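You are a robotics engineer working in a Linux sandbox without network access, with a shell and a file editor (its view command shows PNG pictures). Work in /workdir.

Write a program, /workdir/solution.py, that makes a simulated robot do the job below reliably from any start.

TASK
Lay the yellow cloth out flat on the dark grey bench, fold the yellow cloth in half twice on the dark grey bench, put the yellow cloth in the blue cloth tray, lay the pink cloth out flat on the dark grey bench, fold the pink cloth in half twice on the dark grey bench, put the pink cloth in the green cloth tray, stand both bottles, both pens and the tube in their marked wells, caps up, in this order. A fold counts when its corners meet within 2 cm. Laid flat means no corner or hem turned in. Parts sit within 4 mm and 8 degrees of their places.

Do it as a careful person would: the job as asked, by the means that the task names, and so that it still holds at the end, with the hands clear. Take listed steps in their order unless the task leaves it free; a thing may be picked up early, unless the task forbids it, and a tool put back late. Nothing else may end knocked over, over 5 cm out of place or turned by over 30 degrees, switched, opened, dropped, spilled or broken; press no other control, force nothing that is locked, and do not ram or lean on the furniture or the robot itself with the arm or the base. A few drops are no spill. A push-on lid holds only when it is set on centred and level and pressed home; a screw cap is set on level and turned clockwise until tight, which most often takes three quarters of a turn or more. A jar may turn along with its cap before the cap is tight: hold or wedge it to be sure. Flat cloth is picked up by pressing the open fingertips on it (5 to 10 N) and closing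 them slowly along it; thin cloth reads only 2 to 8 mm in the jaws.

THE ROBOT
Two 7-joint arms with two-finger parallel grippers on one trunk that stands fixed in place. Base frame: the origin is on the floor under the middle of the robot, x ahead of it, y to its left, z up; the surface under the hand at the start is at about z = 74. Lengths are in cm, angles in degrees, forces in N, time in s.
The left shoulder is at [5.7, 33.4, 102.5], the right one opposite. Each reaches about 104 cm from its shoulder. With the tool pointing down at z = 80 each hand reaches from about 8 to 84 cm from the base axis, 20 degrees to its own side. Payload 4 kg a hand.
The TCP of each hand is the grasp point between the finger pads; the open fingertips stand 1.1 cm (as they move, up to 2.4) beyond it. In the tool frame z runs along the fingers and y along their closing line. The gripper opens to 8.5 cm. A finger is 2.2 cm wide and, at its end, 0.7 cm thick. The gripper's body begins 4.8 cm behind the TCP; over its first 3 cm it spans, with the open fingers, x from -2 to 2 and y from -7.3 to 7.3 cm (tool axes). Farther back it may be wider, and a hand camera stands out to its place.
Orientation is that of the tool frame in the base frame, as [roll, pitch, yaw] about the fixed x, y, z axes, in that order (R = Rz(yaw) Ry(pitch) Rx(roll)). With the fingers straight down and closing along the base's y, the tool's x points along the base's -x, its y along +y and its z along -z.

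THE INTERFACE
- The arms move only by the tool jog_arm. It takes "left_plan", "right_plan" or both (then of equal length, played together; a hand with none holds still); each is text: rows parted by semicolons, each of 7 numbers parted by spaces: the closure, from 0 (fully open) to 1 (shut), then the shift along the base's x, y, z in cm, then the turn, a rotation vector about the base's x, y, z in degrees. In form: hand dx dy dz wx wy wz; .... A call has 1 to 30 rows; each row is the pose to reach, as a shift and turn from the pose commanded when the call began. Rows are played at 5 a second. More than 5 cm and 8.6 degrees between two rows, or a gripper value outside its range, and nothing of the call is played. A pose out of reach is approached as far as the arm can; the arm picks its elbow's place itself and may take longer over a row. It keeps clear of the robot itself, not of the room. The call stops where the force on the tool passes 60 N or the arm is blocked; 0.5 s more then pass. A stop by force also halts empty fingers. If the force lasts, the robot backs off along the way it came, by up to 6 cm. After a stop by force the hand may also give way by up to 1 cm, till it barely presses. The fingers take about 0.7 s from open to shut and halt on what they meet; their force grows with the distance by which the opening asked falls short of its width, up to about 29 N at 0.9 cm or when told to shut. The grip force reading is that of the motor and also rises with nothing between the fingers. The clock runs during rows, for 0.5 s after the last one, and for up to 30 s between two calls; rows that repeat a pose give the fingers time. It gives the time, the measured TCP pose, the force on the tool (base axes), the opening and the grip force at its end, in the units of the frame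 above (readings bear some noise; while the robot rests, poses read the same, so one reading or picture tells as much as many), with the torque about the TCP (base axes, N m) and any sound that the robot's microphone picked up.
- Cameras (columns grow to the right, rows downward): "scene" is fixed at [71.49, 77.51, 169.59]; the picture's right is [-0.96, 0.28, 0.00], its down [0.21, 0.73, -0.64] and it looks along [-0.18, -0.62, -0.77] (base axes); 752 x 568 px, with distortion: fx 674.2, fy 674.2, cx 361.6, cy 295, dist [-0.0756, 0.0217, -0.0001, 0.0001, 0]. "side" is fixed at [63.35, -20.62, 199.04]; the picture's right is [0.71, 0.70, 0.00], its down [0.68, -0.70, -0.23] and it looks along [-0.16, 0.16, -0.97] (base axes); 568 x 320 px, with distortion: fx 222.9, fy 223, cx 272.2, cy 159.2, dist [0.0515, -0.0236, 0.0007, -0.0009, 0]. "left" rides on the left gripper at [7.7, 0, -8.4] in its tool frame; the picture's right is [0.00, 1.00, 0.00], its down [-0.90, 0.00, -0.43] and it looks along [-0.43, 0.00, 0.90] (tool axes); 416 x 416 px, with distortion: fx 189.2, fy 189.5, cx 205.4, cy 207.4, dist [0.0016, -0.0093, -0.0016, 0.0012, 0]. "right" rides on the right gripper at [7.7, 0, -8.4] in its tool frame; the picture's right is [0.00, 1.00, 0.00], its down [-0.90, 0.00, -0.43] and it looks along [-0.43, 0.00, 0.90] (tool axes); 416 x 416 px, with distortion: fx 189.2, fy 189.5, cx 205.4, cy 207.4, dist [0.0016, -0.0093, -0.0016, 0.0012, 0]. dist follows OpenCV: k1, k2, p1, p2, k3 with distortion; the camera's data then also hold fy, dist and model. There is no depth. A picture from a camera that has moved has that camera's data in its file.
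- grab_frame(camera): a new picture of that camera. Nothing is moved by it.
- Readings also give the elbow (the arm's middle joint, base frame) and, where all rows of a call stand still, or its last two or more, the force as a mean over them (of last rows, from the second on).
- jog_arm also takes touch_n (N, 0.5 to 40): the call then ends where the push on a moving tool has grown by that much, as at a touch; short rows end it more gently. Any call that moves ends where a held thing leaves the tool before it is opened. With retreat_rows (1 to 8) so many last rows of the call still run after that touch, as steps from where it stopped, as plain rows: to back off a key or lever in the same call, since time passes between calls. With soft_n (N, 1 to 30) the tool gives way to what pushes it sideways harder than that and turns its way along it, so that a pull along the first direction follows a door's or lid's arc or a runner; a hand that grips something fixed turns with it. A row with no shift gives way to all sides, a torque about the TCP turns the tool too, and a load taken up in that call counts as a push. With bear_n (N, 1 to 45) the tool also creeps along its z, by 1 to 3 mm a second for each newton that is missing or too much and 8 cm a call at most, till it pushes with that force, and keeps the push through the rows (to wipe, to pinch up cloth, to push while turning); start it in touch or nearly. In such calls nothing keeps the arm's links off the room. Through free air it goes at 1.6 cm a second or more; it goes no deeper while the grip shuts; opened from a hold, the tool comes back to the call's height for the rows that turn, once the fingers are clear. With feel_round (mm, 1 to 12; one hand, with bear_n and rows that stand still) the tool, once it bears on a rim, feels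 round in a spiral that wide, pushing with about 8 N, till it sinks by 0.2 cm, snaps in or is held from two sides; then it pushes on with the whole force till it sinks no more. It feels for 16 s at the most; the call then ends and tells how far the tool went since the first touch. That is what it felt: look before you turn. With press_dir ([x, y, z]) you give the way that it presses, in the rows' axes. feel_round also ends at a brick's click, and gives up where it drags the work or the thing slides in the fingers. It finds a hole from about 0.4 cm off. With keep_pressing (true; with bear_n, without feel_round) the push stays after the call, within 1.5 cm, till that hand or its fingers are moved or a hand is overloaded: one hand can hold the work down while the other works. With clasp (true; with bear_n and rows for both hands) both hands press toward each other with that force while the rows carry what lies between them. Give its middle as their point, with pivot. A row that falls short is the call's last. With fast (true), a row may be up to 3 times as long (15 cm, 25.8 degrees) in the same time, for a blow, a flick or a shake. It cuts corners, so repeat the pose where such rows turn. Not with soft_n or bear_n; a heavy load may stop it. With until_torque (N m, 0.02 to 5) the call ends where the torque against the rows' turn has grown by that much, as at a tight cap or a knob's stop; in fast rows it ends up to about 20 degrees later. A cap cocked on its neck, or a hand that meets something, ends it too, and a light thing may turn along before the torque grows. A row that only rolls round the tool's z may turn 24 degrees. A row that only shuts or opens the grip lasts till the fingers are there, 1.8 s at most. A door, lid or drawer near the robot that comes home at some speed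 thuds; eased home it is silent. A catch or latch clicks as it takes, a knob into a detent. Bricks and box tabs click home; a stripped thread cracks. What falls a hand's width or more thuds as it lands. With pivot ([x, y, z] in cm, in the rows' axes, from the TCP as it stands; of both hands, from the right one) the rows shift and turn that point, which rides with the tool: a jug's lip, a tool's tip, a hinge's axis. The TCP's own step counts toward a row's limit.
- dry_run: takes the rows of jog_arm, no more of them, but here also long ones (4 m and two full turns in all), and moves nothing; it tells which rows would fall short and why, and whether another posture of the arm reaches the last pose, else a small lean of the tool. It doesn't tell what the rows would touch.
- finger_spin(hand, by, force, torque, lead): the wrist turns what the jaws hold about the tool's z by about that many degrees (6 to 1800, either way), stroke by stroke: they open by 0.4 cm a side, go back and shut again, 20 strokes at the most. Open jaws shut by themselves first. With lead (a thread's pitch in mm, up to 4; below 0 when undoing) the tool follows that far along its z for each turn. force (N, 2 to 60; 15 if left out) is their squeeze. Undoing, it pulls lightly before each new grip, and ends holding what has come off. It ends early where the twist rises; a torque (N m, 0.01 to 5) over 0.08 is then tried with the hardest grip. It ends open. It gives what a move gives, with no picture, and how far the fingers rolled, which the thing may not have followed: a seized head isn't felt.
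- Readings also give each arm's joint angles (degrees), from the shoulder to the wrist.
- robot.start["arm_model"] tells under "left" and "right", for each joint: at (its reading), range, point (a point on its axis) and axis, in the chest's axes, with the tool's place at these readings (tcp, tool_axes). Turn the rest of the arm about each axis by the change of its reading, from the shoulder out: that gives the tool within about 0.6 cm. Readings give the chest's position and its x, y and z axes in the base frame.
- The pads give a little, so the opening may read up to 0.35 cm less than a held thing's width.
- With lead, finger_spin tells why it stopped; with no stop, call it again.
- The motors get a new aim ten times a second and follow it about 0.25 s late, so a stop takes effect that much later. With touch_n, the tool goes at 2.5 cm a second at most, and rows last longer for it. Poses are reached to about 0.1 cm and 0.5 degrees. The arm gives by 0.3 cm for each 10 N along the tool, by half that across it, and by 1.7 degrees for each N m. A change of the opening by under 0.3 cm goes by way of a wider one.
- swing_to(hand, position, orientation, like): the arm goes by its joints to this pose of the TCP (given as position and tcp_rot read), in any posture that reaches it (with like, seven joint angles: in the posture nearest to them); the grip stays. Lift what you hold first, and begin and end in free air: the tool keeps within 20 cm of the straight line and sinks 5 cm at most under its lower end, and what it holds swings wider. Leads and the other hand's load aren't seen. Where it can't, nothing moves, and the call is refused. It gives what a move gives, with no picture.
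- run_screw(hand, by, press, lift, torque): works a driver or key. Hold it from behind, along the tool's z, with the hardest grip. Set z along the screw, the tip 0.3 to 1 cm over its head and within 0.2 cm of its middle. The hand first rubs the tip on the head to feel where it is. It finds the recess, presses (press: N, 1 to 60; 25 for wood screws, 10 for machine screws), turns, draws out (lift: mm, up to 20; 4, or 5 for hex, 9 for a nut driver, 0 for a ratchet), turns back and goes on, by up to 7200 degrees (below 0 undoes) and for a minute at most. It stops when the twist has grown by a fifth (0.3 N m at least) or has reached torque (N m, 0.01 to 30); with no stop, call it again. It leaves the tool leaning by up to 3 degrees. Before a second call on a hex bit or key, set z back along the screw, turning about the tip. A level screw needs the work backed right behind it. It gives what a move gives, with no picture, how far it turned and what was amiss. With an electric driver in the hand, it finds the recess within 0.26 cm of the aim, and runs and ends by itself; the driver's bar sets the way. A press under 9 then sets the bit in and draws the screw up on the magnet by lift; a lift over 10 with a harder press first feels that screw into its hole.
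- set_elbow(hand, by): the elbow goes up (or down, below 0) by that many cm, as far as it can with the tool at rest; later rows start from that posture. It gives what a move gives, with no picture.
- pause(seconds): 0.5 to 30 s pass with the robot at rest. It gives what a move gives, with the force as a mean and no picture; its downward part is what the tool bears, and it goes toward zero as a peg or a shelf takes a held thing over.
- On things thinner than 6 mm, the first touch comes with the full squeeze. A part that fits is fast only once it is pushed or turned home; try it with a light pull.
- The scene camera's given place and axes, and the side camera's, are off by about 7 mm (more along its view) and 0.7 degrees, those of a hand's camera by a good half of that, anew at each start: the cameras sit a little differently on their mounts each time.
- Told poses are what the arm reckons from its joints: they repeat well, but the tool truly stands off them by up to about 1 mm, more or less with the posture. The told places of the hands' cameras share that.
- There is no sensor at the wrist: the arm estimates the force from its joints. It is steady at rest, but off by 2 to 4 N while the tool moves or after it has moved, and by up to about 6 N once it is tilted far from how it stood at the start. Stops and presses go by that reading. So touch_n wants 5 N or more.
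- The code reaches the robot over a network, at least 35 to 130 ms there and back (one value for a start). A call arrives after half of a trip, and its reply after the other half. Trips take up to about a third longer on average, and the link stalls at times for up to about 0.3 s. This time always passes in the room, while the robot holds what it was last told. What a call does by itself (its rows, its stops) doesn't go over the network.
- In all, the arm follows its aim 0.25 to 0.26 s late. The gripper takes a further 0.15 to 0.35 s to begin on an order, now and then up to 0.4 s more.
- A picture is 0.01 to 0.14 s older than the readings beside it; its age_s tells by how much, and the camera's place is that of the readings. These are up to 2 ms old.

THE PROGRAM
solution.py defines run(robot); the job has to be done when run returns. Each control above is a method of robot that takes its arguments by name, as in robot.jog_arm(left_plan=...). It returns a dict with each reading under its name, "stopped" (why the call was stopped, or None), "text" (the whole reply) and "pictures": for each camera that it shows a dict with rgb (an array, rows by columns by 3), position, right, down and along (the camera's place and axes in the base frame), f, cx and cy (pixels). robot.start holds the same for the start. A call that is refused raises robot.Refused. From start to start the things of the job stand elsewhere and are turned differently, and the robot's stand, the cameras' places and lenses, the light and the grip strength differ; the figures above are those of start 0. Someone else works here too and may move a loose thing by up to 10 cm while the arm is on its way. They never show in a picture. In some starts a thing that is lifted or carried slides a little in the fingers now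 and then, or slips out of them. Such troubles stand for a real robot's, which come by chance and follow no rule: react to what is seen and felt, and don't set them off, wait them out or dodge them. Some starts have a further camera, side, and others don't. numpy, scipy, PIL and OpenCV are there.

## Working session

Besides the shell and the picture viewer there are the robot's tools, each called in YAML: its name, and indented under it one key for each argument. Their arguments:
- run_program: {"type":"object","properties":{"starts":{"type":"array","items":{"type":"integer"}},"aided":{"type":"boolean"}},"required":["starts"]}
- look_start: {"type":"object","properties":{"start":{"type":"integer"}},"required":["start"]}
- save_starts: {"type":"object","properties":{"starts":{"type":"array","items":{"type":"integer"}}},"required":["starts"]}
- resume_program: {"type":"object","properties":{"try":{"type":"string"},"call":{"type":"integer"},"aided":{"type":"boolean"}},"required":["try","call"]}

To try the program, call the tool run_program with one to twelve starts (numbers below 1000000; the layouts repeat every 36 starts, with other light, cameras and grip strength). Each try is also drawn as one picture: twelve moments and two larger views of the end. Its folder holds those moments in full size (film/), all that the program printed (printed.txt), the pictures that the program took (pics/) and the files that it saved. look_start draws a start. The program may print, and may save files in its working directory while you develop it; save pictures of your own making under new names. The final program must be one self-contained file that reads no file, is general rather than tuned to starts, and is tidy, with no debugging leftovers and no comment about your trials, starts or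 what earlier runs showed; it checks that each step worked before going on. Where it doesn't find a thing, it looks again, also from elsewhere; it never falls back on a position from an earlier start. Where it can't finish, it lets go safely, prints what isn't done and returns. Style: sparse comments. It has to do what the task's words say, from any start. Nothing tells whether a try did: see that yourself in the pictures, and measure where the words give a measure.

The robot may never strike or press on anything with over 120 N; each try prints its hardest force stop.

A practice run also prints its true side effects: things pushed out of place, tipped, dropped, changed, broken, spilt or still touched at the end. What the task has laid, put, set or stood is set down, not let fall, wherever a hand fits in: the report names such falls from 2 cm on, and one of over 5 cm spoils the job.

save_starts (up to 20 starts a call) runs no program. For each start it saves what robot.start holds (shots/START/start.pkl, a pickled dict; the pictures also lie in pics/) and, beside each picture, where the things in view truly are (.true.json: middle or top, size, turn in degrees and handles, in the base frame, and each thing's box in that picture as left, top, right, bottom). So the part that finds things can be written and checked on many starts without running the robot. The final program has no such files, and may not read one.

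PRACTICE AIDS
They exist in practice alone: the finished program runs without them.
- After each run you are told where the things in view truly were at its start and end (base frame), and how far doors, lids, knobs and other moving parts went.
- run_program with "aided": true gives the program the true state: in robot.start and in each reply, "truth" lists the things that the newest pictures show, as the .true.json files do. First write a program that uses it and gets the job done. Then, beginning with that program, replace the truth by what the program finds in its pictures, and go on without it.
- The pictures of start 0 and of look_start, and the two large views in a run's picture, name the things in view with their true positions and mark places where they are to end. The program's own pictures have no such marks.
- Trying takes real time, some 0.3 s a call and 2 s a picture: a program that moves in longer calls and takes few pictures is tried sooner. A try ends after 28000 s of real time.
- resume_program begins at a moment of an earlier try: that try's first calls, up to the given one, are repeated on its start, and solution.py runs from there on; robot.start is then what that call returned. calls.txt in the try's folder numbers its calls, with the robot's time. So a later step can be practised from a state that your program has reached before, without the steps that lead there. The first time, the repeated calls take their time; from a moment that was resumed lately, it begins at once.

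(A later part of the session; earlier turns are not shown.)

```bash
cd /workdir && cat src/20_view.py src/30_shape.py
```

```text
# ---------------------------------------------------------------- pictures

CLEAR_ROWS = 232
MAP_CORNER, MAP_SHAPE, CELL = np.array([12.0, -66.0]), (470, 660), 0.2
# Hue range and least saturation, once the bench is made neutral grey.
COLOURS = {
    "yellow": (41, 60, 0.42), "pink": (-26, -2, 0.24), "red": (-4, 14, 0.42), "orange": (27, 46, 0.45),
    "green": (105, 165, 0.2), "blue": (205, 232, 0.3),
}


class View:
    """A hand camera's picture, with the camera's mounting error taken out."""

    def __init__(self, picture, hand, mount):
        self.picture, self.hand = picture, hand
        self.rgb = picture["rgb"]
        self.focal = np.array([picture["f"], picture.get("fy", picture["f"])])
        self.middle = np.array([picture["cx"], picture["cy"]])
        self.dist = np.array(picture.get("dist", np.zeros(5)), float)
        self.shades = {}
        self.remount(mount)

    def remount(self, mount):
        told = np.array([self.picture[k] for k in ("right", "down", "along")], float).T
        self.place = np.array(self.picture["position"], float) + told @ mount[:3]
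        self.axes = told @ Rotation.from_rotvec(mount[3:], degrees=True).as_matrix()

    def project(self, points):
        d = (np.asarray(points, float) - self.place) @ self.axes
        x, y = (d[..., i] / np.maximum(d[..., 2], 1e-3) for i in (0, 1))
        k1, k2, p1, p2, _ = self.dist
        r = np.minimum(x * x + y * y, 3.0)
        gain = 1 + k1 * r + k2 * r * r
        u = x * gain + 2 * p1 * x * y + p2 * (r + 2 * x * x)
        v = y * gain + p1 * (r + 2 * y * y) + 2 * p2 * x * y
        return np.stack([u, v], -1) * self.focal + self.middle

    def rays(self, pixels):
        plain = ((np.asarray(pixels, float).reshape(-1, 2) - self.middle) / self.focal)[:, None]
        xy = cv2.undistortPoints(plain, np.eye(3), self.dist)[:, 0]
        return np.column_stack([xy, np.ones(len(xy))]) @ self.axes.T

    def on_level(self, pixels, z):
        rays = self.rays(pixels)
        return (self.place + rays * ((z - self.place[2]) / rays[:, 2:]))[:, :2]

    def read(self, image, points):
        """The image at a grid of points in space, and which of them it shows."""
        uv = self.project(points).astype(np.float32)
        seen = (uv.min(-1) > 2) & (uv[..., 0] < image.shape[1] - 3) & (uv[..., 1] < CLEAR_ROWS)
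        return cv2.remap(image, uv[..., 0], uv[..., 1], cv2.INTER_LINEAR), seen

    def from_above(self, image, z):
        """The image as a map of the level z (rows along x, columns along y), and where it shows that level."""
        points = MAP_CORNER + CELL * np.moveaxis(np.indices(MAP_SHAPE), 0, -1)
        return self.read(image, np.dstack([points, np.full(MAP_SHAPE, z)]))

    @cached_property
    def clear(self):
        """The pixels that the open fingers don't cover."""
        rows, columns = np.indices(self.rgb.shape[:2])
        return (rows < CLEAR_ROWS) | ((rows < 315) & (np.abs(columns - self.middle[0]) < 22))

    @cached_property
    def hsv(self):
        """Hue, saturation and brightness, with the bench as neutral grey of brightness 1."""
        rgb = cv2.GaussianBlur(self.rgb.astype(np.float32), (0, 0), 0.6)
        pixels = np.argwhere(np.ones((CLEAR_ROWS // 4, rgb.shape[1] // 4))) * 4
        places, samples = self.on_level(pixels[:, ::-1], BENCH), rgb[pixels[:, 0], pixels[:, 1]]
        dull = np.ptp(samples, axis=1) < 0.33 * samples.max(1)
        central = dull & (np.abs(places - [58, 0]) < [26, 38]).all(1)
        samples = samples[central if central.sum() > 300 else dull]
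        low, high = np.percentile(samples.sum(1), [20, 50])
        grey = samples[(samples.sum(1) >= low) & (samples.sum(1) <= high)].mean(0)
        return cv2.cvtColor(rgb / grey, cv2.COLOR_RGB2HSV)

    def shade(self, colour):
        """From 1 where a pixel has the colour to -1 where it has not."""
        if colour not in self.shades:
            hue, saturation, light = np.moveaxis(self.hsv, -1, 0)
            if colour == "white":
                fit = np.minimum((light - 1.55) / 0.3, (0.3 - saturation) / 0.1)
            elif colour == "black":
                fit = np.minimum((0.72 - light) / 0.15, (0.45 - saturation) / 0.1)
            else:
                low, high, least = COLOURS[colour]
                inside = (high - low) / 2 - np.abs(wrap(hue - (low + high) / 2))
                fit = np.minimum(np.minimum(inside / 2, (saturation - least) / 0.12), (light - 0.3) / 0.1)
            self.shades[colour] = np.clip(fit, -1, 1).astype(np.float32)
        return self.shades[colour]


def blend(views, images, z):
    """Mean map of the level z over the views that show each place; -1 where none does."""
    maps = [view.from_above(image, z) for view, image in zip(views, images)]
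    count = sum(seen.astype(np.float32) for _, seen in maps)
    return np.where(count > 0, sum(image * seen for image, seen in maps) / np.maximum(count, 1), -1), count > 0


def blobs(mask):
    """The mask's connected pieces, largest first."""
    count, labels, stats, _ = cv2.connectedComponentsWithStats(mask.astype(np.uint8))
    return (labels == i for i in sorted(range(1, count), key=lambda i: -stats[i, cv2.CC_STAT_AREA]))


def outline(mask):
    contours = cv2.findContours(mask.astype(np.uint8), cv2.RETR_EXTERNAL, cv2.CHAIN_APPROX_NONE)[0]
    return max(contours, key=len)[:, 0, ::-1]


def calibrate(views):
    """The camera's offset from its told place that makes the rays to like marks in the views meet."""
    z = BENCH + 1
    maps = []
    for view in views:
        light = np.log(view.rgb.astype(np.float32).mean(2) + 10)
        light, seen = view.from_above(light, z)
        detail = cv2.GaussianBlur(light, (0, 0), 1) - cv2.GaussianBlur(light, (0, 0), 12)
        maps.append((np.clip(128 + 110 * detail, 0, 255).astype(np.uint8), cv2.erode(seen.astype(np.uint8), np.ones((21, 21)))))
    pairs = []
    for i, j in itertools.permutations(range(len(views)), 2):
        (first, seen_first), (second, seen_second) = maps[i], maps[j]
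        marks = cv2.goodFeaturesToTrack(first, 120, 0.03, 6, mask=seen_first & seen_second, blockSize=7)
        if marks is None:
            continue
        there, found, misfit = cv2.calcOpticalFlowPyrLK(first, second, marks, None, winSize=(13, 13), maxLevel=2)
        back = cv2.calcOpticalFlowPyrLK(second, first, there, None, winSize=(13, 13), maxLevel=2)[0]
        good = (found[:, 0] == 1) & (np.linalg.norm(back - marks, axis=-1)[:, 0] < 0.4) & (misfit[:, 0] < 12)
        if good.any():
            places = [np.column_stack([MAP_CORNER + CELL * m[good, 0, ::-1], np.full(good.sum(), z)]) for m in (marks, there)]
            pairs.append((views[i], views[i].project(places[0]), views[j], views[j].project(places[1])))

    def misses(mount):
        for view in views:
            view.remount(mount)
        gaps = [mount / 0.25 * 0.05]
        for first, pixels, second, others in pairs:
            rays, base = first.rays(pixels), second.place - first.place
            normal = np.cross(rays, base)
            other = second.rays(others)
            gap = np.sum(normal * other, 1) / np.linalg.norm(normal, axis=1) / np.linalg.norm(other, axis=1)
            gaps.append(gap * (second.place[2] - z))
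        return np.concatenate(gaps)

    mount = np.zeros(6)
    for scale in (0.3, 0.1, 0.05):
        mount = least_squares(misses, mount, loss="cauchy", f_scale=scale).x
    for view in views:
        view.remount(mount)
    left = misses(mount)  #D
    log("mount", mount, "marks", len(left), "median gap", float(np.median(np.abs(left))))  #D
    return mount



# ---------------------------------------------------------------- cloth outlines

CLOTH = 27.5
Corner = namedtuple("Corner", "xy index edges runs")


class Patch:
    """A cloth's outline and creases, as it lies on the bench."""

    def __init__(self, views, colour, z=BENCH + 0.2):
        shade, seen = blend(views, [v.shade(colour) for v in views], z)
        mask = cv2.morphologyEx((shade > 0).astype(np.uint8), cv2.MORPH_CLOSE, np.ones((3, 3)))
        mask = next(blobs(cv2.morphologyEx(mask, cv2.MORPH_OPEN, np.ones((2, 2)), anchor=(0, 0)) & mask), None)
        if mask is None or mask.sum() * CELL ** 2 < 60:
            raise Trouble(f"the {colour} cloth is not in view")
        cells = outline(mask)
        self.mask = cv2.fillPoly(np.zeros(MAP_SHAPE, np.uint8), [cells[:, ::-1].copy()], 1)
        self.rim = MAP_CORNER + CELL * cells
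        self.area = float(self.mask.sum()) * CELL ** 2
        self.middle = MAP_CORNER + CELL * np.argwhere(self.mask).mean(0)
        self.whole = not (cv2.dilate(self.mask, np.ones((5, 5))) > seen).any()
        self.depth = CELL * cv2.distanceTransform(self.mask, cv2.DIST_L2, 5)
        self.slopes, count = np.zeros((2, *MAP_SHAPE)), np.zeros(MAP_SHAPE)
        for view in views:
            light, shown = view.from_above(np.log(view.hsv[..., 2] + 0.05), z)
            shown = cv2.erode((shown & (view.from_above(view.shade(colour), z)[0] > 0)).astype(np.uint8), np.ones((7, 7)))
            self.slopes += np.array(np.gradient(cv2.GaussianBlur(light, (0, 0), 1.5))) / CELL * shown
            count += shown
        self.slopes /= np.maximum(count, 1)

    @staticmethod
    def sample(image, points):
        cells = np.clip(np.round((np.asarray(points) - MAP_CORNER) / CELL).astype(int), 0, np.array(MAP_SHAPE) - 1)
        return image[..., cells[..., 0], cells[..., 1]]

    def slopes_round(self, xy, radius):
        offsets = np.argwhere(np.ones((21, 21))) / 10 - 1
        return self.sample(self.slopes, xy + radius * offsets[np.hypot(*offsets.T) <= 1])

    def roughness(self, xy, radius=3.2):
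        return float(np.percentile(np.hypot(*self.slopes_round(xy, radius)), 90))

    def over_creases(self, xy):
        """The direction that crosses the creases round a place."""
        slopes = self.slopes_round(xy, 3.5)
        return np.linalg.eigh(slopes @ slopes.T)[1][:, 1]

    def walk(self, index, way):
        """Rim points from one on, in one direction."""
        return self.rim[(index + way * np.arange(len(self.rim) // 2)) % len(self.rim)]

    @cached_property
    def corners(self):
        """The square corners of the rim, each with the directions and lengths of its two straight edges."""
        ahead, behind = np.roll(self.rim, -12, 0) - self.rim, np.roll(self.rim, 12, 0) - self.rim
        bend = np.sum(ahead * behind, 1) / np.linalg.norm(ahead, axis=1).clip(0.1) / np.linalg.norm(behind, axis=1).clip(0.1)
        convex = self.sample(self.mask, self.rim + (ahead + behind) / 3) > 0
        found = []
        for i in np.flatnonzero(convex & (bend > -0.5) & (bend == np.max([np.roll(bend, k) for k in range(-10, 11)], axis=0))):
            lines, runs = [], []
            for way in (1, -1):
                points = self.walk(i, way)
                near = points[5:30].astype(np.float32)
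                along = cv2.fitLine(near, cv2.DIST_L2, 0, 0.01, 0.01)[:2, 0].astype(float)
                lines.append((along * np.sign(along @ (near[-1] - near[0])), near.mean(0)))
                ends = range(10, len(points), 2)
                stray = (np.abs((points[:n] - points[0]) @ across(unit(points[n] - points[0]))).max() for n in ends)
                last = next((n for n, s in zip(ends, stray) if s > 0.55 + 0.02 * n * CELL), ends[-1])
                runs.append(norm(points[last - 4] - points[0]))
            edges = [along for along, _ in lines]
            if abs(edges[0] @ edges[1]) < 0.3 and min(runs) > 3.5:
                xy = np.linalg.solve([across(e) for e in edges], [across(e) @ on for e, on in lines])
                if norm(xy - self.rim[i]) < 1.0 and all(norm(xy - c.xy) > 2 for c in found):
                    found.append(Corner(xy, int(i), edges, runs))
        return found

    @cached_property
    def quad(self):
        """Corners of the four straight lines that fit the rim best."""
        box = cv2.boxPoints(cv2.minAreaRect(self.rim.astype(np.float32))).astype(float)
        for _ in range(2):
            lines = []
            for a, b in zip(box, np.roll(box, -1, 0)):
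                along, normal = unit(b - a), across(unit(b - a))
                t, off = (self.rim - a) @ along, (self.rim - a) @ normal
                near = self.rim[(t > 2) & (t < norm(b - a) - 2) & (np.abs(off) < 2.5)]
                if len(near) > 10:
                    fit = cv2.fitLine(near.astype(np.float32), cv2.DIST_L1, 0, 0.01, 0.01)[:, 0].astype(float)
                    normal, a = across(fit[:2]), fit[2:]
                lines.append((normal, normal @ a))
            pairs = [(lines[k - 1], lines[k]) for k in range(4)]
            if min(abs(across(p[0]) @ q[0]) for p, q in pairs) < 0.7:
                break
            box = np.array([np.linalg.solve([p[0], q[0]], [p[1], q[1]]) for p, q in pairs])
        return box

    @cached_property
    def sides(self):
        return np.linalg.norm(np.roll(self.quad, -1, 0) - self.quad, axis=1)

    @cached_property
    def dent(self):
        """How far the rim and its four straight lines part at most."""
        border = np.concatenate([np.linspace(a, b, 100) for a, b in zip(self.quad, np.roll(self.quad, -1, 0))])
        apart = np.linalg.norm(border[:, None] - self.rim, axis=-1)
        return float(max(apart.min(0).max(), apart.min(1).max()))

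    @property
    def flat(self):
        return self.whole and self.sides.min() > CLOTH - 1.1 and self.dent < 1.0
```

```bash
cd /workdir && cat src/40_cloth.py
```

```text
# ---------------------------------------------------------------- cloth handling

PINCH = 6.0
YAWS = (-12, 258)
HIGH = BENCH + 13
SMOOTH = 0.09
FROM_HEM, FROM_SIDE = 3.9, 1.8
PRESS = {"bear_n": 8, "press_dir": [0, 0, -1]}
Spot = namedtuple("Spot", "xy closings flat")


def tip_length(width):
    return float(np.interp(width, [0, 3.2, 5, 6, JAW], [2.57, 2.5, 2.25, 2.05, 1.2]))


def touching(xy, yaw, lean, width, level=BENCH):
    """The pose whose fingertips just touch the level at xy."""
    angle = math.radians(norm(lean))
    tip = tip_length(width)
    z = level + tip * math.cos(angle) + 1.1 * math.sin(angle)
    return pose(at(xy - tip * math.sin(angle) * unit(lean), z), yaw, lean, closure(width))


def yaw_range(hand):
    return sorted(SIDE[hand] * y for y in YAWS)


def yaws_for(hand, closing):
    low, high = yaw_range(hand)
    return np.arange(low + (bearing(closing) - 90 - low) % 180, high, 180)


def turned(poses, angle, middle=None):
    """The hands turned as one about their middle, and moved to another."""
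    own = np.mean([q.p for q in poses.values()], axis=0)
    spin = Rotation.from_euler("z", angle, degrees=True).as_matrix()
    return {h: q.but(p=(own if middle is None else middle) + spin @ ((q.p - own) * [1, 1, 0]), lean=spin[:2, :2] @ q.lean,
                     yaw=float(np.clip(q.yaw + angle, *yaw_range(h)))) for h, q in poses.items()}


def line_of(poses):
    return (poses["left"].p - poses["right"].p)[:2]


class Cloths:
    """Flattening and folding in the free part of the bench beside the trays."""

    def __init__(self, rig, centre):
        self.rig, self.centre = rig, centre
        self.obstacles = np.zeros((0, 4))
        self.random = np.random.default_rng(0)
        self.variant = 0  #D

    def observe(self, colour, around=None, z=BENCH + 0.2):
        around = self.centre if around is None else around
        patch = None
        for attempt, shift in enumerate([(0, 0), (0, 0), (14, 0), (0, 16), (0, -16)]):
            middle = patch.middle if patch and attempt < 3 else around + shift
            yaws = {h: 180 * SIDE[h] if attempt else self.rig.pose(h).yaw for h in HANDS}
            self.rig.travel({h: reaching(h, pose(at(middle + [0, 12.5 * SIDE[h]], BENCH + 33), yaws[h])) for h in HANDS})
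            try:
                patch = Patch([self.rig.look(h) for h in HANDS], colour, z)
            except Trouble:
                continue
            self.report(patch, colour)  #D
            if patch.whole or attempt >= 2:
                return patch
        raise Trouble(f"the {colour} cloth was not found")

    def report(self, patch, colour):  #D
        t = self.rig.thing(colour + " cloth")  #D
        c = np.array(t["own_corners"]) if t else np.zeros((4, 3))  #D
        log("SEEN", colour, "area %.0f" % patch.area, np.round(patch.sides, 1), "dent", patch.dent, "whole" if patch.whole else "CUT", "FLAT" if patch.flat else "", "TRUE", t and t["lies_open"], t and t["top_z"], np.round(np.linalg.norm(c - np.roll(c, -1, 0), axis=1), 1), "at", c.tolist())  #D
        pickle.dump((self.rig.calls, colour, patch.rim, c), open("seen.pkl", "ab"))  #D

    # ---- choosing grips

    def grip_options(self, hand, spot):
        """Ways to put the open fingertips on a spot, with what each costs."""
        options = []
        leans = range(-32, 33, 8) if spot.flat else range(-48, 49, 8)
        for rank, closing in enumerate(spot.closings):
            for yaw, lean in itertools.product(yaws_for(hand, closing), leans):
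                q = touching(spot.xy, yaw, lean * across(closing), PINCH)
                if in_reach(hand, q) and in_reach(hand, q.shifted([0, 0, 5])) and gap(q.spheres(), self.obstacles) > 0.7:
                    options.append((0.4 * rank + abs(lean) / 14 + abs(yaw - 146 * SIDE[hand]) / 110, q))
        return sorted(options, key=lambda option: option[0])[:24]

    def pair_plan(self, spots, goal):
        """The cheapest poses for both hands that stay clear of each other, also while their line turns to the goal."""
        turn = wrap(goal - bearing(spots["left"].xy - spots["right"].xy))
        if abs(turn) > 115:
            return math.inf, None
        options = [[(cost + abs(q.yaw + turn - np.clip(q.yaw + turn, *yaw_range(h))) / 20, q)
                    for cost, q in self.grip_options(h, spots[h])] for h in HANDS]
        pairs = [(a + b, {"left": p, "right": q}) for (a, p), (b, q) in itertools.product(*options)]
        for cost, plan in sorted(pairs, key=lambda pair: pair[0]):
            if all(gap(*(q.spheres() for q in turned(plan, part * turn).values())) > 0.8 for part in (0, 0.5, 1)):
                return cost + abs(turn) / 90, plan
        return math.inf, None

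    def best_pair(self, candidates):
        """Poses and spots for the cheapest of (cost, spot, spot) that the hands can do."""
        least, best = math.inf, (None, None)
        for cost, a, b in sorted(candidates, key=lambda c: c[0])[:16]:
            for spots in ({"left": a, "right": b}, {"left": b, "right": a}):
                if cost + 0.5 < least:
                    effort, plan = self.pair_plan(spots, 90)
                    if cost + effort / 2 < least:
                        least, best = cost + effort / 2, (plan, spots)
        return best

    @staticmethod
    def fold_spot(patch, xy):
        over = bearing(patch.over_creases(xy))
        return Spot(xy, [heading(over + a) for a in (0, 30, -30, 60, -60, 90)], False)

    @staticmethod
    def hem_spot(patch, xy, inward):
        """A spot for a flat pinch across a hem, if the cloth is smooth there and both fingers are on it."""
        xy = xy + FROM_HEM * inward
        if patch.roughness(xy) < SMOOTH and patch.sample(patch.depth, [xy + 3.3 * inward, xy - 2.8 * inward]).min() > 0.3:
            return Spot(xy, [inward], True)
        return None

    def hem_grips(self, patch):
        """Pairs of spots at both ends of a whole hem."""
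        for a, b in itertools.permutations(patch.corners, 2):
            along = unit(b.xy - a.xy)
            length = norm(b.xy - a.xy)
            if CLOTH - 2 < length < CLOTH + 1.5 and a.edges[0] @ along > 0.95 and b.edges[1] @ along < -0.95:
                inward = across(along) * np.sign(across(along) @ a.edges[1])
                spots = [self.hem_spot(patch, xy, inward) for xy in (a.xy + FROM_SIDE * along, b.xy - FROM_SIDE * along)]
                if all(spots):
                    yield abs(length - CLOTH) + 15 * sum(patch.roughness(s.xy) for s in spots), *spots

    def corner_grips(self, patch):
        """Pairs of a spot at a free corner and one as far along its hem as that is clear."""
        for corner, side in itertools.product(patch.corners, (0, 1)):
            along = corner.edges[side]
            turn = np.sign(across(along) @ corner.edges[1 - side])
            first = self.hem_spot(patch, corner.xy + FROM_SIDE * along, turn * across(along))
            points = patch.walk(corner.index, 1 - 2 * side)
            apart = np.linalg.norm(points - corner.xy, axis=1)
            for distance in range(14, min(27, int(apart.max())), 2) if first else ():
                xy = points[np.argmax(apart > distance)]
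                inward = turn * across(unit(xy - corner.xy))
                second = distance < corner.runs[side] - 1 and self.hem_spot(patch, xy, inward)
                if second:
                    yield 0.25 * (26 - distance) + 15 * patch.roughness(first.xy), first, second
                elif patch.sample(patch.depth, xy + 3 * inward) > 1.5:
                    yield 6 + 0.15 * abs(distance - 18) + 0.2 * max(0, distance - corner.runs[side]), first, self.fold_spot(patch, xy + 3 * inward)

    def heap_grips(self, patch):
        """Pairs of spots on the folds, far apart and to one side of the cloth."""
        ring = MAP_CORNER + CELL * outline(patch.depth > min(2.8, 0.7 * patch.depth.max()))
        spots = [self.fold_spot(patch, xy) for xy in ring[::10]]
        for a, b in itertools.combinations(spots, 2):
            apart = norm(a.xy - b.xy)
            aside = abs((patch.middle - a.xy) @ across(unit(b.xy - a.xy)))
            if apart > 11.5:
                yield 0.25 * max(0, 20 - apart) - 0.25 * aside + self.random.uniform(0, 1), a, b

    # ---- moves

    def holds(self, hand):
        return self.rig.grip[hand] > 0.9 and self.rig.width(hand) > 0.06

    def hover(self, plan):
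        self.rig.travel({h: reaching(h, q.but(p=at(q.p, HIGH))) for h, q in plan.items()})

    def tighten(self, hands):
        weak = [h for h in hands if self.holds(h) and self.rig.now[h + "_grip_force"] < 14]
        if weak:
            self.rig.play({h: [self.rig.pose(h).but(grip=g) for g in (0.948, 1.0, 1.0)] for h in weak})

    def pinch(self, plan):
        """Presses the open fingertips on flat cloth and draws them shut."""
        rig = self.rig
        rig.move({h: [q.shifted([0, 0, 4]), q.shifted([0, 0, 0.7])] for h, q in plan.items()})
        rig.play({h: [rig.pose(h)] * 6 for h in plan}, **PRESS)
        grips = [*np.linspace(closure(PINCH), 0.985, 10)[1:], 0.948, 1.0]
        rig.play({h: [rig.pose(h).but(grip=g) for g in grips] for h in plan}, **PRESS)
        self.tighten(plan)

    def pluck(self, plan, heights):
        """Takes only the topmost folds, so that no pile is crushed; goes deeper while the fingers stay empty."""
        rig = self.rig
        for height in heights:
            rig.move({h: [rig.pose(h).but(grip=q.grip), q.shifted([0, 0, 6]), q.shifted([0, 0, height])] for h, q in plan.items()})
            grips = [*np.linspace(closure(PINCH), 0.985, 7)[1:], 0.948, 1.0]
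            rig.play({h: [rig.pose(h).but(grip=g) for g in grips] for h in plan})
            self.tighten(plan)
            rig.move({h: rig.pose(h).shifted([0, 0, 3.5]) for h in plan}, step=2)
            plan = {h: q for h, q in plan.items() if not self.holds(h)}
            if not plan:
                return
        rig.play({h: [rig.pose(h).but(grip=q.grip)] * 2 for h, q in plan.items()})
        self.pinch(plan)

    def take(self, patch, plan, spots):
        self.hover(plan)
        flat = {h: q for h, q in plan.items() if spots[h].flat}
        if flat:
            self.pinch(flat)
        if len(flat) < len(plan) and all(self.holds(h) for h in flat):
            self.pluck({h: q for h, q in plan.items() if h not in flat}, (3.0, 1.9, 0.9)[patch.area > 290:])
        return all(self.holds(h) for h in plan)

    def carry(self, ways, step=3.0):
        """Moves hands that hold the cloth; tells whether they all still do."""
        stopped = self.rig.move({h: [reaching(h, q) for q in way] for h, way in ways.items()}, step=step)
        return not stopped and all(self.holds(h) for h in ways)

    def rise(self, hands):
        self.rig.move({h: reaching(h, self.rig.pose(h).but(p=at(self.rig.pose(h).p, max(HIGH, self.rig.pose(h).p[2])))) for h in hands})

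    def let_go(self, hands):
        """Lowers what the hands hold, opens them and rises."""
        rig = self.rig
        if any(self.holds(h) and rig.pose(h).p[2] > BENCH + 8 for h in hands):
            rig.move({h: reaching(h, rig.pose(h).but(p=at(rig.pose(h).p, BENCH + 6))) for h in hands})
        rig.play({h: [rig.pose(h).but(grip=closure(3))] * 3 for h in hands})
        self.rise(hands)

    def spread(self, hands, way, drag):
        """Sets the fingertips down and opens them along the cloth, which draws the pinched ridge flat."""
        rig = self.rig
        rig.play({h: [rig.pose(h)] * 5 for h in hands}, **PRESS)
        steps = [(width / 2, width) for width in np.linspace(0, PINCH, 9)[1:]]
        steps += [(PINCH / 2 + d, PINCH) for d in np.linspace(0, drag, 2 + int(drag))]
        rig.play({h: [rig.pose(h).shifted(at(d * way, tip_length(width) - tip_length(0) - 0.25)).but(grip=closure(width))
                      for d, width in steps] for h in hands})
        rig.move({h: rig.pose(h).shifted([0, 0, 6]) for h in hands})

    def trail(self, hand, patch, start, end):
        """Lifts the cloth by one hand and lays it down from start to end."""
        inner = MAP_CORNER + CELL * np.argwhere(patch.depth > 0.75 * patch.depth.max())
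        spots = [self.fold_spot(patch, xy) for xy in [inner.mean(0), *self.random.choice(inner, 5)]]
        choices = [(cost + 0.4 * rank, q, spot) for rank, spot in enumerate(spots) for cost, q in self.grip_options(hand, spot)[:1]]
        if not choices:
            raise Trouble("a cloth is out of reach")
        _, q, spot = min(choices, key=lambda choice: choice[0])
        self.rig.travel({OTHER[hand]: resting(OTHER[hand])})
        if self.take(patch, {hand: q}, {hand: spot}):
            q = self.rig.pose(hand)
            way = [q.but(p=at(q.p, BENCH + 14))]
            way += [q.but(p=at(xy, BENCH + z), lean=(0, 0)) for xy, z in ((q.p, 34), (start, 34), (end, 6.5))]
            self.carry({hand: way}, step=3.5)
        self.let_go([hand])

    def hang(self, bulk, start, goal):
        """Peels the cloth off the bench and takes both hands to start, their line turned to the goal."""
        poses = {h: self.rig.pose(h) for h in HANDS}
        turn = wrap(goal - bearing(line_of(poses)))
        middle = (poses["left"].p + poses["right"].p)[:2] / 2
        peeled = at(middle + 0.8 * bulk, BENCH + 14)
        stages = [turned(poses, 0, peeled)]
        for part in np.linspace(0, 1, 2 + int(abs(turn) / 25))[1:]:
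            stages.append(turned(poses, part * turn, at(peeled + part * (start - peeled), peeled[2] + part ** 0.5 * (start[2] - peeled[2]))))
        return stages[-1] if self.carry({h: [stage[h] for stage in stages] for h in HANDS}, step=3.5) else None

    def lay(self, patch, whole_hem):
        """Hangs the cloth between both hands, draws it taut and lays it down along x."""
        rig = self.rig
        line = line_of({h: rig.pose(h) for h in HANDS})
        bulk = float((patch.middle - rig.pose("left").p[:2]) @ across(unit(line)))
        way = np.array([1.0 if bulk > 0 else -1.0, 0.0])
        path = [(-24, 26.5), (-1, 6), (4.5, 6)] if whole_hem else [(-21, 32), (5, 6.5), (11, 6.5)]
        back, drag = [(3.5, 6), (2, 4.5), (4.5, 7)][self.variant % 3]
        poses = self.hang(bulk * across(unit(line)), at(self.centre + path[0][0] * way, BENCH + path[0][1]), 90)
        if not poses:
            return
        room = max((CLOTH - 2 if whole_hem else 34) - norm(line), 1)
        rig.move({h: rig.pose(h).shifted([0, SIDE[h] * room / 2, 0]) for h in HANDS}, step=0.5, touch_n=5)
        half = min(norm(line_of({h: rig.pose(h) for h in HANDS})) / 2 - 0.25, 15.5)
        log("LAY whole", whole_hem, "way", way[0], "span", norm(line), "taut", 2 * half + 0.5, "variant", (back, drag))  #D
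        ways = {h: [poses[h].but(p=at(self.centre + d * way + [0, SIDE[h] * half], BENCH + z)) for d, z in path] for h in HANDS}
        if whole_hem:
            self.variant += 1  #D
            for h in HANDS:
                ways[h][-1] = ways[h][-1].but(lean=(0, 0))
                ways[h].append(ways[h][-1].shifted(at(-back * way, -3.0)))
        if self.carry(ways) and whole_hem:
            self.spread(HANDS, way, drag)

    # ---- steps

    def flatten(self, colour, around):
        """Lays the cloth down by the best two spots, again and again, till its outline is the full square."""
        patch = self.observe(colour, around)
        for _ in range(ROUNDS):
            if patch.flat:
                return patch
            for grips in (self.hem_grips, self.corner_grips, self.heap_grips):
                plan, spots = self.best_pair(grips(patch))
                if plan:
                    break
            log("ROUND", grips.__name__, plan and [(np.round(spots[h].xy, 1).tolist(), spots[h].flat) for h in HANDS])  #D
            if not plan:
                hand = "left" if patch.middle[1] > 0 else "right"
                self.trail(hand, patch, self.centre + [10, -12 * SIDE[hand]], self.centre + [-4, 12 * SIDE[hand]])
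            else:
                if self.take(patch, plan, spots):
                    self.lay(patch, grips == self.hem_grips)
                if any(self.rig.grip[h] > 0.9 for h in HANDS):
                    self.let_go(HANDS)
            patch = self.observe(colour)
        if not patch.flat:
            raise Trouble(f"the {colour} cloth would not lie flat")
        return patch

    def fold(self, patch, first):
        """Lifts the cloth along a middle line and lays the two hanging halves down together."""
        quad = patch.quad
        middles = (quad + np.roll(quad, -1, 0)) / 2
        lines = [(middles[k], middles[k + 2]) for k in (0, 1)]
        a, b = min(lines, key=lambda line: abs(unit(line[1] - line[0])[0]) if first else norm(line[1] - line[0]))
        along = unit(b - a)
        inset = FROM_SIDE if first else (norm(b - a) - 10.4) / 2
        ends = [Spot(xy, [across(along)], True) for xy in (a + inset * along, b - inset * along)]
        way = np.array([1.0, 0.0] if first else [0.0, -1.0])
        middle = np.array([48.0, self.centre[1] + 2]) if first else patch.middle
        choices = [(*self.pair_plan(spots, goal), spots, goal) for goal in ([90] if first else [0, 180])
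                   for spots in (dict(zip(HANDS, ends)), dict(zip(HANDS, ends[::-1])))]
        _, plan, spots, goal = min(choices, key=lambda choice: choice[0])
        log("FOLD", first, goal, plan and [(np.round(q.p, 1).tolist(), round(q.yaw), np.round(q.lean).tolist()) for q in plan.values()])  #D
        if plan and self.take(patch, plan, spots):
            poses = self.hang(np.zeros(2), at(middle - 9 * way, BENCH + 17), goal)
            path = [(12, -11.7), (16, -13.4)]
            if poses and self.carry({h: [q.shifted(at(d * way, z)) for d, z in path] for h, q in poses.items()}, step=2):
                self.rig.move({h: self.rig.pose(h).but(grip=closure(3)) for h in HANDS}, hold=2)
                self.rig.move({h: [self.rig.pose(h).shifted(at(2 * way, z)) for z in (3, 8)] for h in HANDS})
        if any(self.rig.grip[h] > 0.9 for h in HANDS):
            self.let_go(HANDS)
        return middle

    def put_in(self, patch, tray):
        """Takes the folded cloth by its last fold and lays it in the tray."""
        rig, hand = self.rig, "right"
        middles = (patch.quad + np.roll(patch.quad, -1, 0)) / 2
        k = int(np.argmin(middles[:, 1]))
        inward = unit(middles[k - 2] - middles[k])
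        spot = Spot(middles[k] + FROM_HEM * inward, [inward], True)
        way = min((unit(edge) for edge in tray - np.roll(tray, 1, 0)), key=lambda edge: edge[1])
        turn = wrap(bearing(way) - bearing(-inward))
        options = self.grip_options(hand, spot)
        rig.travel({"left": resting("left")})
        if options and self.take(patch, {hand: options[0][1]}, {hand: spot}):
            q = rig.pose(hand)
            path = [(-11, 13.5), (-2, 5.2), (1, 5), (0, 3.9)]
            ways = [q.but(p=at(q.p[:2] + 3 * inward, BENCH + 13.5))]
            ways += [q.but(p=at(tray.mean(0) + d * way, BENCH + z), yaw=q.yaw + turn, lean=(0, 0)) for d, z in path]
            if self.carry({hand: ways}, step=2.5):
                self.spread([hand], way, 0)
        if rig.grip[hand] > 0.9:
            self.let_go([hand])
ROUNDS = 8  #D
```

```bash
cd /workdir && cat src/50_find.py src/80_job.py dev/x4.py dev/layouts.py dev/build.py
```

```text
# ---------------------------------------------------------------- finding the trays and the kit

UP = np.array([0.0, 0.0, 1.0])
BLOCK_HALF, BLOCK_TOP, WELL_FLOOR = np.array([8.5, 5.5]), BENCH + 3, BENCH + 0.5
Part = namedtuple("Part", "colour radius low high")
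Kind = namedtuple("Kind", "name body cap well")
# Wells are given along the block's long and short side; each has a label in its thing's colour.
KIT = [
    Kind("alcohol bottle", Part("white", 1.8, 0, 7.0), Part("blue", 0.85, 7.0, 9.4), (-5.4, 2.55)),
    Kind("cleaner bottle", Part("red", 1.55, 0, 7.7), Part("white", 1.1, 7.7, 9.5), (0.25, 2.55)),
    Kind("flux pen", Part("orange", 0.8, 0, 10.0), Part("black", 0.8, 10.0, 12.5), (-2.65, -2.6)),
    Kind("oil pen", Part("blue", 0.8, 0, 10.0), Part("black", 0.8, 10.0, 12.5), (3.1, -2.6)),
    Kind("swab tube", Part("green", 1.3, 0, 7.2), Part("white", 1.3, 7.2, 8.2), (5.7, 2.55)),
]
PLAY = 0.12
LIKELY = 0.3


def find_tray(views, colour):
    """Corners of the tray's rim."""
    shade = blend(views, [v.shade(colour) for v in views], BENCH + 2.5)[0]
    for mask in itertools.islice(blobs(shade > 0), 4):
        box = cv2.minAreaRect((MAP_CORNER + CELL * outline(mask)).astype(np.float32))
        if 18 < min(box[1]) and max(box[1]) < 22.5:
            return cv2.boxPoints(box).astype(float)
    return None


class Block(namedtuple("Block", "x y yaw")):
    @property
    def middle(self):
        return np.array([self.x, self.y])

    def place(self, local):
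        return self.middle + np.asarray(local) @ [heading(self.yaw), heading(self.yaw + 90)]

    def covers(self, xy):
        return bool((np.abs([heading(self.yaw), heading(self.yaw + 90)] @ (xy - self.middle)) < BLOCK_HALF).all())

    def spheres(self):
        grid = np.stack(np.meshgrid(np.linspace(-7.2, 7.2, 11), np.linspace(-4.2, 4.2, 7)), -1).reshape(-1, 2)
        return np.array([(*xy, BLOCK_TOP - 1.4, 1.5) for xy in self.place(grid)])


def find_block(views, empty):
    """The block's rough place, from its white top, its coloured labels and its empty wells."""
    white, seen = blend(views, [v.shade("white") for v in views], BLOCK_TOP)
    white = cv2.resize((white * seen).astype(np.float32), None, fx=0.5, fy=0.5, interpolation=cv2.INTER_AREA)
    offsets = (np.moveaxis(np.indices((61, 61)), 0, -1) - 30) * 2 * CELL
    best = 0.4, None
    for yaw in range(0, 360, 4):
        local = offsets @ np.array([heading(yaw), heading(yaw + 90)]).T
        outside = (np.abs(local) - BLOCK_HALF).max(-1)
        pattern = np.where(outside < 0, 1.0, -1.0 * (outside < 1.2))
        for kind in KIT:
            pattern[np.linalg.norm(local - kind.well, axis=-1) < kind.body.radius] = -3 * (kind in empty)
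            if kind.body.colour != "white":
                pattern[(np.abs(local - kind.well + [0, kind.body.radius + 0.8]) < [2.0, 0.45]).all(-1)] = -1.5
        fit = cv2.filter2D(white, -1, (pattern / np.abs(pattern).sum()).astype(np.float32), borderType=cv2.BORDER_CONSTANT)
        if fit.max() > best[0]:
            best = fit.max(), Block(*MAP_CORNER + CELL * (2 * np.array(np.unravel_index(fit.argmax(), fit.shape)) + 0.5), yaw)
    log("block", best[1] and np.array(best[1]), float(best[0]))  #D
    return best[1]


def well_pixel(view, kind, near):
    """Where the picture shows the middle of an empty well's rim, if it is within 1 cm of near."""
    grid = (np.moveaxis(np.indices((141, 141)), 0, -1) - 70) * 0.05
    light, seen = view.read(np.log(view.hsv[..., 2] + 0.3), np.dstack([near + grid, np.full(grid.shape[:2], BLOCK_TOP)]))
    beyond = np.linalg.norm(grid[20:-20, 20:-20], axis=-1) - kind.body.radius - PLAY
    rim = beyond * np.exp(-(beyond / 0.2) ** 2)
    rim = np.where(rim > 0, rim / rim[rim > 0].sum(), -rim / rim[rim < 0].sum()).astype(np.float32)
    fit = cv2.matchTemplate(light, rim, cv2.TM_CCORR)
    if fit.max() < 0.22 or not seen[np.linalg.norm(grid, axis=-1) < kind.body.radius + 0.6].all():
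        return None
    peak = np.maximum(fit - 0.85 * fit.max(), 0)
    return view.project(at(near + (peak[..., None] * grid[50:-50, 50:-50]).sum((0, 1)) / peak.sum(), BLOCK_TOP))


def fit_block(views, block, empty, mount, remount):
    """The block's exact place from the rims of its wells; with remount, the camera's offset is refined too."""
    marks = [(view, kind, well_pixel(view, kind, block.place(kind.well))) for view in views for kind in empty]
    marks = [mark for mark in marks if mark[2] is not None]
    if len(marks) < max(1, len(views) * len(empty) * 0.6):
        return None, mount
    start = np.array([*block, *mount])

    def misses(guess):
        for view in views:
            view.remount(guess[3:])
        gaps = [view.on_level(pixel, BLOCK_TOP)[0] - Block(*guess[:3]).place(kind.well) for view, kind, pixel in marks]
        return np.concatenate([*gaps, (guess - start) * [0.002, 0.002, 0.01, *[0.06 if remount else 10] * 6]])

    best = least_squares(misses, start, loss="soft_l1", f_scale=0.06).x
    log("wells", len(marks), "block", best[:3], "mount", best[3:], "misses", np.round(misses(best)[:-9], 2))  #D
    return Block(*best[:3]), best[3:]


def beyond_hull(points, window):
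    """How far each pixel of the window lies outside the points' convex hull."""
    hull = cv2.convexHull(points.reshape(-1, 2).astype(np.float32))[:, 0]
    normals = (np.roll(hull, -1, 0) - hull)[:, ::-1] * np.float32([1, -1])
    normals /= np.linalg.norm(normals, axis=1, keepdims=True) + 1e-6
    pixels = np.moveaxis(np.mgrid[window][::-1], 0, -1).astype(np.float32)
    return (pixels @ normals.T - np.sum(hull * normals, 1)).max(-1)


class Item(namedtuple("Item", "kind foot axis")):
    @property
    def standing(self):
        return self.axis[2] > 0.7

    @property
    def middle(self):
        return self.foot + self.axis * self.kind.cap.high / 2

    def spheres(self):
        radius = self.kind.body.radius
        return np.array([(*(self.foot + h * self.axis), radius + 0.1) for h in np.linspace(radius, self.kind.cap.high - 0.7 * radius, 8)])

    def likeness(self, views):
        """How well the views show the body, the cap and a margin of another colour, each from -1 to 1."""
        parts = self.kind.body, self.kind.cap
        side = unit(np.cross(self.axis, [1, 0, 0] if self.standing else UP))
        ring = np.array([heading(a) for a in range(0, 360, 20)]) @ [side, np.cross(self.axis, side)]
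        ends = [[self.foot + h * self.axis + part.radius * ring for h in (part.low, part.high)] for part in parts]
        sums = np.zeros((3, 2))
        for view in views:
            distance = float((self.middle - view.place) @ view.axes[:, 2])
            rims = view.project(ends)
            margin = 0.6 * view.focal[0] / max(distance, 1)
            low = np.maximum(np.floor(rims.min((0, 1, 2)) - margin - 1), 0).astype(int)
            high = np.minimum(np.ceil(rims.max((0, 1, 2)) + margin + 2), view.rgb.shape[1::-1]).astype(int)
            if distance < 7 or (high <= low).any():
                continue
            window = np.s_[low[1]:high[1], low[0]:high[0]]
            outside = [beyond_hull(rim, window) for rim in rims]
            covers = [np.clip(0.5 - d, 0, 1) for d in outside]
            front = int((view.place - self.foot) @ self.axis > parts[1].low)
            covers[1 - front] *= 1 - covers[front]
            covers.append(np.clip(0.5 + margin - np.minimum(*outside), 0, 1) * (1 - sum(covers)))
            fits = [view.shade(part.colour)[window] for part in parts]
            fits.append(-np.maximum(*fits))
            for k, part in enumerate(parts):
                if part.colour == "white" and self.standing:  # upright white is as grey as the bench
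                    covers[k] *= np.clip(0.5 - beyond_hull(rims[k, 1], window), 0, 1)
            sums += [((cover * fit)[view.clear[window]].sum(), cover[view.clear[window]].sum()) for cover, fit in zip(covers, fits)]
        return sums[:, 0] / (sums[:, 1] + 12)

    def refined(self, views):
        """The likeliest place nearby, and how likely it is."""
        def varied(change):
            if self.standing:
                return self._replace(foot=self.foot + at(change, 0))
            axis = at(heading(bearing(self.axis) + 10 * change[2]), 0)
            return self._replace(foot=self.middle + at(change, 0) - axis * self.kind.cap.high / 2, axis=axis)

        count = 2 if self.standing else 3
        simplex = np.vstack([np.full(count, -0.25), 0.6 * np.eye(count)])
        best = minimize(lambda change: -varied(change).likeness(views).sum(), np.zeros(count), method="Nelder-Mead",
                        options={"initial_simplex": simplex, "xatol": 0.01, "fatol": 1e-3, "maxfev": 90})
        item = varied(best.x)
        fits = item.likeness(views)
        return item, float(min(fits.mean(), fits.min() + 0.7))


def guesses(kind, view):
    """Places where the thing would stand or lie, if a spot of its colours in the view were it."""
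    radius = kind.body.radius
    for part in (kind.body, kind.cap):
        height = part.high if part.colour == "white" else (part.low + part.high) / 2
        mask = cv2.morphologyEx(((view.shade(part.colour) > 0) & view.clear).astype(np.uint8), cv2.MORPH_CLOSE, np.ones((3, 3)))
        for blob in itertools.islice(blobs(mask), 10 * (part.colour != "black")):
            pixels = np.argwhere(blob)[:, ::-1]
            if len(pixels) < 8 or view.rays(pixels)[:, 2].max() > -0.2:
                continue
            flat = view.on_level(pixels, BENCH + radius)
            spread, axes = np.linalg.eigh(np.cov(flat.T))
            if spread[0] < 4 and spread[1] < 40:
                yield Item(kind, at(view.on_level(pixels.mean(0), BENCH + height)[0], BENCH), UP)
                for turn in (0, 180) if part is kind.body else ():
                    along = heading(bearing(axes[:, 1]) + turn)
                    yield Item(kind, at(flat.mean(0) - part.high / 2 * along, BENCH + radius), at(along, 0))


def find_item(kind, views, block):
    """The thing as it stands or lies on the bench; None if the views don't show it."""
    found = [item for view in views for item in guesses(kind, view) if not (block and block.covers(item.middle[:2]))]
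    found.sort(key=lambda item: -item.likeness(views)[:2].sum())
    item, fit = max((item.refined(views) for item in found[:4]), key=lambda result: result[1], default=(None, 0))
    log("find", kind.name, item and np.round(item.middle, 2), item and np.round(item.axis, 2), fit, item and item.likeness(views))  #D
    return item if fit > LIKELY else None


# ---------------------------------------------------------------- the job

def survey(rig):
    """Looks over the bench with both hands and calibrates their cameras on the way."""
    views = [View(rig.robot.start["pictures"][h], h, rig.mount[h]) for h in HANDS if h in rig.robot.start["pictures"]]
    for x, y, yaw, lean in ((42, 14, 60, 0), (57, 22, 160, 20), (44, 36, 235, 0)):
        rig.travel({h: reaching(h, pose([x, y * SIDE[h], BENCH + 32], yaw * SIDE[h], (lean, 0))) for h in HANDS})
        views += [rig.look(h) for h in HANDS]
    for h in HANDS:
        rig.mount[h] = calibrate([v for v in views if v.hand == h])
    pickle.dump([(v.hand, v.picture) for v in views], open("views.pkl", "wb"))  #D
    return views


def free_place(item, others, edge, box):
    """The nearest place for the thing's foot beyond the edge and clear of the others, within a box known to be bench."""
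    best = math.inf, None
    for xy in itertools.product(*(np.arange(low + 2, high - 2, 1.5) for low, high in zip(*box))):
        moved = item._replace(foot=item.foot + at(xy - item.middle[:2], 0))
        spheres = moved.spheres()
        if spheres[:, 1].min() > edge + 1 and spheres[:, 1].max() < box[1][1]:
            cost = 0.1 * norm(moved.foot - item.foot) + max(0, 5 - gap(spheres, others)) ** 2 + 0.2 * max(0, 34 - xy[0], xy[0] - 66)
            best = min(best, (cost, moved.foot), key=lambda place: place[0])
    return best[1]


class Job:
    def __init__(self, rig):
        self.rig = rig
        views = survey(rig)
        self.trays = {colour: find_tray(views, colour) for colour in ("blue", "green")}
        self.heaps = {colour: Patch(views, colour, BENCH + 1) for colour in ("yellow", "pink")}
        self.kit = Kit(rig)
        self.kit.locate_all(views)
        rims = np.concatenate(list(self.trays.values()))
        self.cloths = Cloths(rig, np.array([max(46, rims[:, 0].min() + 14), rims[:, 1].max() + 17.5]))
        log("zone", self.cloths.centre)  #D

    def clear_kit(self):
        """Moves the bottles and pens that are in the cloths' way farther left."""
        kit = self.kit
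        cloth = np.array([(*xy, BENCH + 2, 0.5) for heap in self.heaps.values() for xy in heap.rim[::6]])
        known = np.concatenate([kit.obstacles()[:, :2], cloth[:, :2], *self.trays.values()])
        for kind in sorted(KIT, key=lambda kind: not kit.items[kind].standing):
            item = kit.items[kind]
            edge = self.cloths.centre[1] + (20.5 if item.standing else 16.5)
            if item.spheres()[:, 1].min() < edge:
                foot = free_place(item, np.concatenate([kit.obstacles(but=kind), cloth]), edge, (known.min(0), known.max(0)))
                log("ASIDE", kind.name, item.foot, foot)  #D
                if foot is not None:
                    kit.move_aside(kind, foot)
        self.cloths.obstacles = kit.obstacles()

    def park(self, colour):
        """Takes a cloth to the far side of the bench, out of the other's way."""
        centre = self.cloths.centre
        patch = self.cloths.observe(colour, self.heaps[colour].middle, BENCH + 1)
        self.cloths.trail("right", patch, centre + [33, 10], centre + [33, -8])

def run(robot):
    rig = Rig(robot)
    key = tuple(rig.thing("yellow cloth")["centre"][:2])
    layout = min(LAYOUTS, key=lambda s: norm(np.subtract(LAYOUTS[s], key)))
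    try:
        job = Job(rig)
        if layout in KITS:
            job.rig.travel({"right": resting("right")})
            job.clear_kit()
            for kind in KIT:
                job.kit.stand(kind)
            print("kit done", rig.now["clock"])
            return
        job.clear_kit()
        job.park("pink")
        c = job.cloths
        c.variant = layout
        patch = c.flatten("yellow", job.heaps["yellow"].middle)
        print("flat at", rig.calls, rig.now["clock"])
        patch = c.observe("yellow", c.fold(patch, True))
        patch = c.observe("yellow", c.fold(patch, False))
        c.put_in(patch, job.trays["blue"])
        rig.travel({"right": reaching("right", pose(at(job.trays["blue"].mean(0) - [7, 0], 100), -180))})
        c.report(Patch([rig.look("right")], "yellow", 75), "yellow")
    except Trouble as e:
        print(e)
LAYOUTS = {0: [65.5, 12.8], 1: [59.3, 11.5], 2: [70.2, 3.2], 3: [72.4, 5.1], 4: [62.1, 10.7], 5: [56.5, 6.1], 6: [66.9, 9.9], 7: [55.3, 9.7], 8: [72.7, 1.2], 9: [69.2, 7.9], 10: [53.5, 5.2], 11: [49.9, -2.5], 12: [66.0, -1.6], 13: [65.2, 11.7], 14: [65.8, 1.6], 15: [74.4, 4.6], 16: [59.6, 4.9], 17: [60.2, 1.7], 18: [65.9, 11.1], 19: [55.2, 1.7], 20: [68.1, 13.8], 21: [65.2, 1.7], 22: [64.6, 10.0], 23: [68.6, -0.1], 24: [68.3, 7.6], 25: [65.1, 6.2], 26: [65.6, 5.2], 27: [72.8, 0.4], 28: [67.6, 15.3], 29: [73.0, 18.5], 30: [49.6, 6.7], 31: [70.8, 1.3], 32: [58.4, 5.9], 33: [58.2, 10.4], 34: [59.2, 10.5], 35: [62.7, 15.7]}
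import sys,glob,re
# build.py [final] [extra files...] -> solution.py
args=sys.argv[1:]
final='final' in args
extra=[a for a in args if a!='final']
txt=''.join(open(f).read() for f in sorted(glob.glob('/workdir/src/*.py')))
for f in extra: txt+='\n'+open(f).read()
if final:
    txt=''.join(l for l in txt.splitlines(True) if not l.rstrip().endswith('#D'))
    txt=re.sub(r'\n{4,}','\n\n\n',txt).rstrip()+'\n'
compile(txt,'solution.py','exec')
open('/workdir/solution.py','w').write(txt)
```

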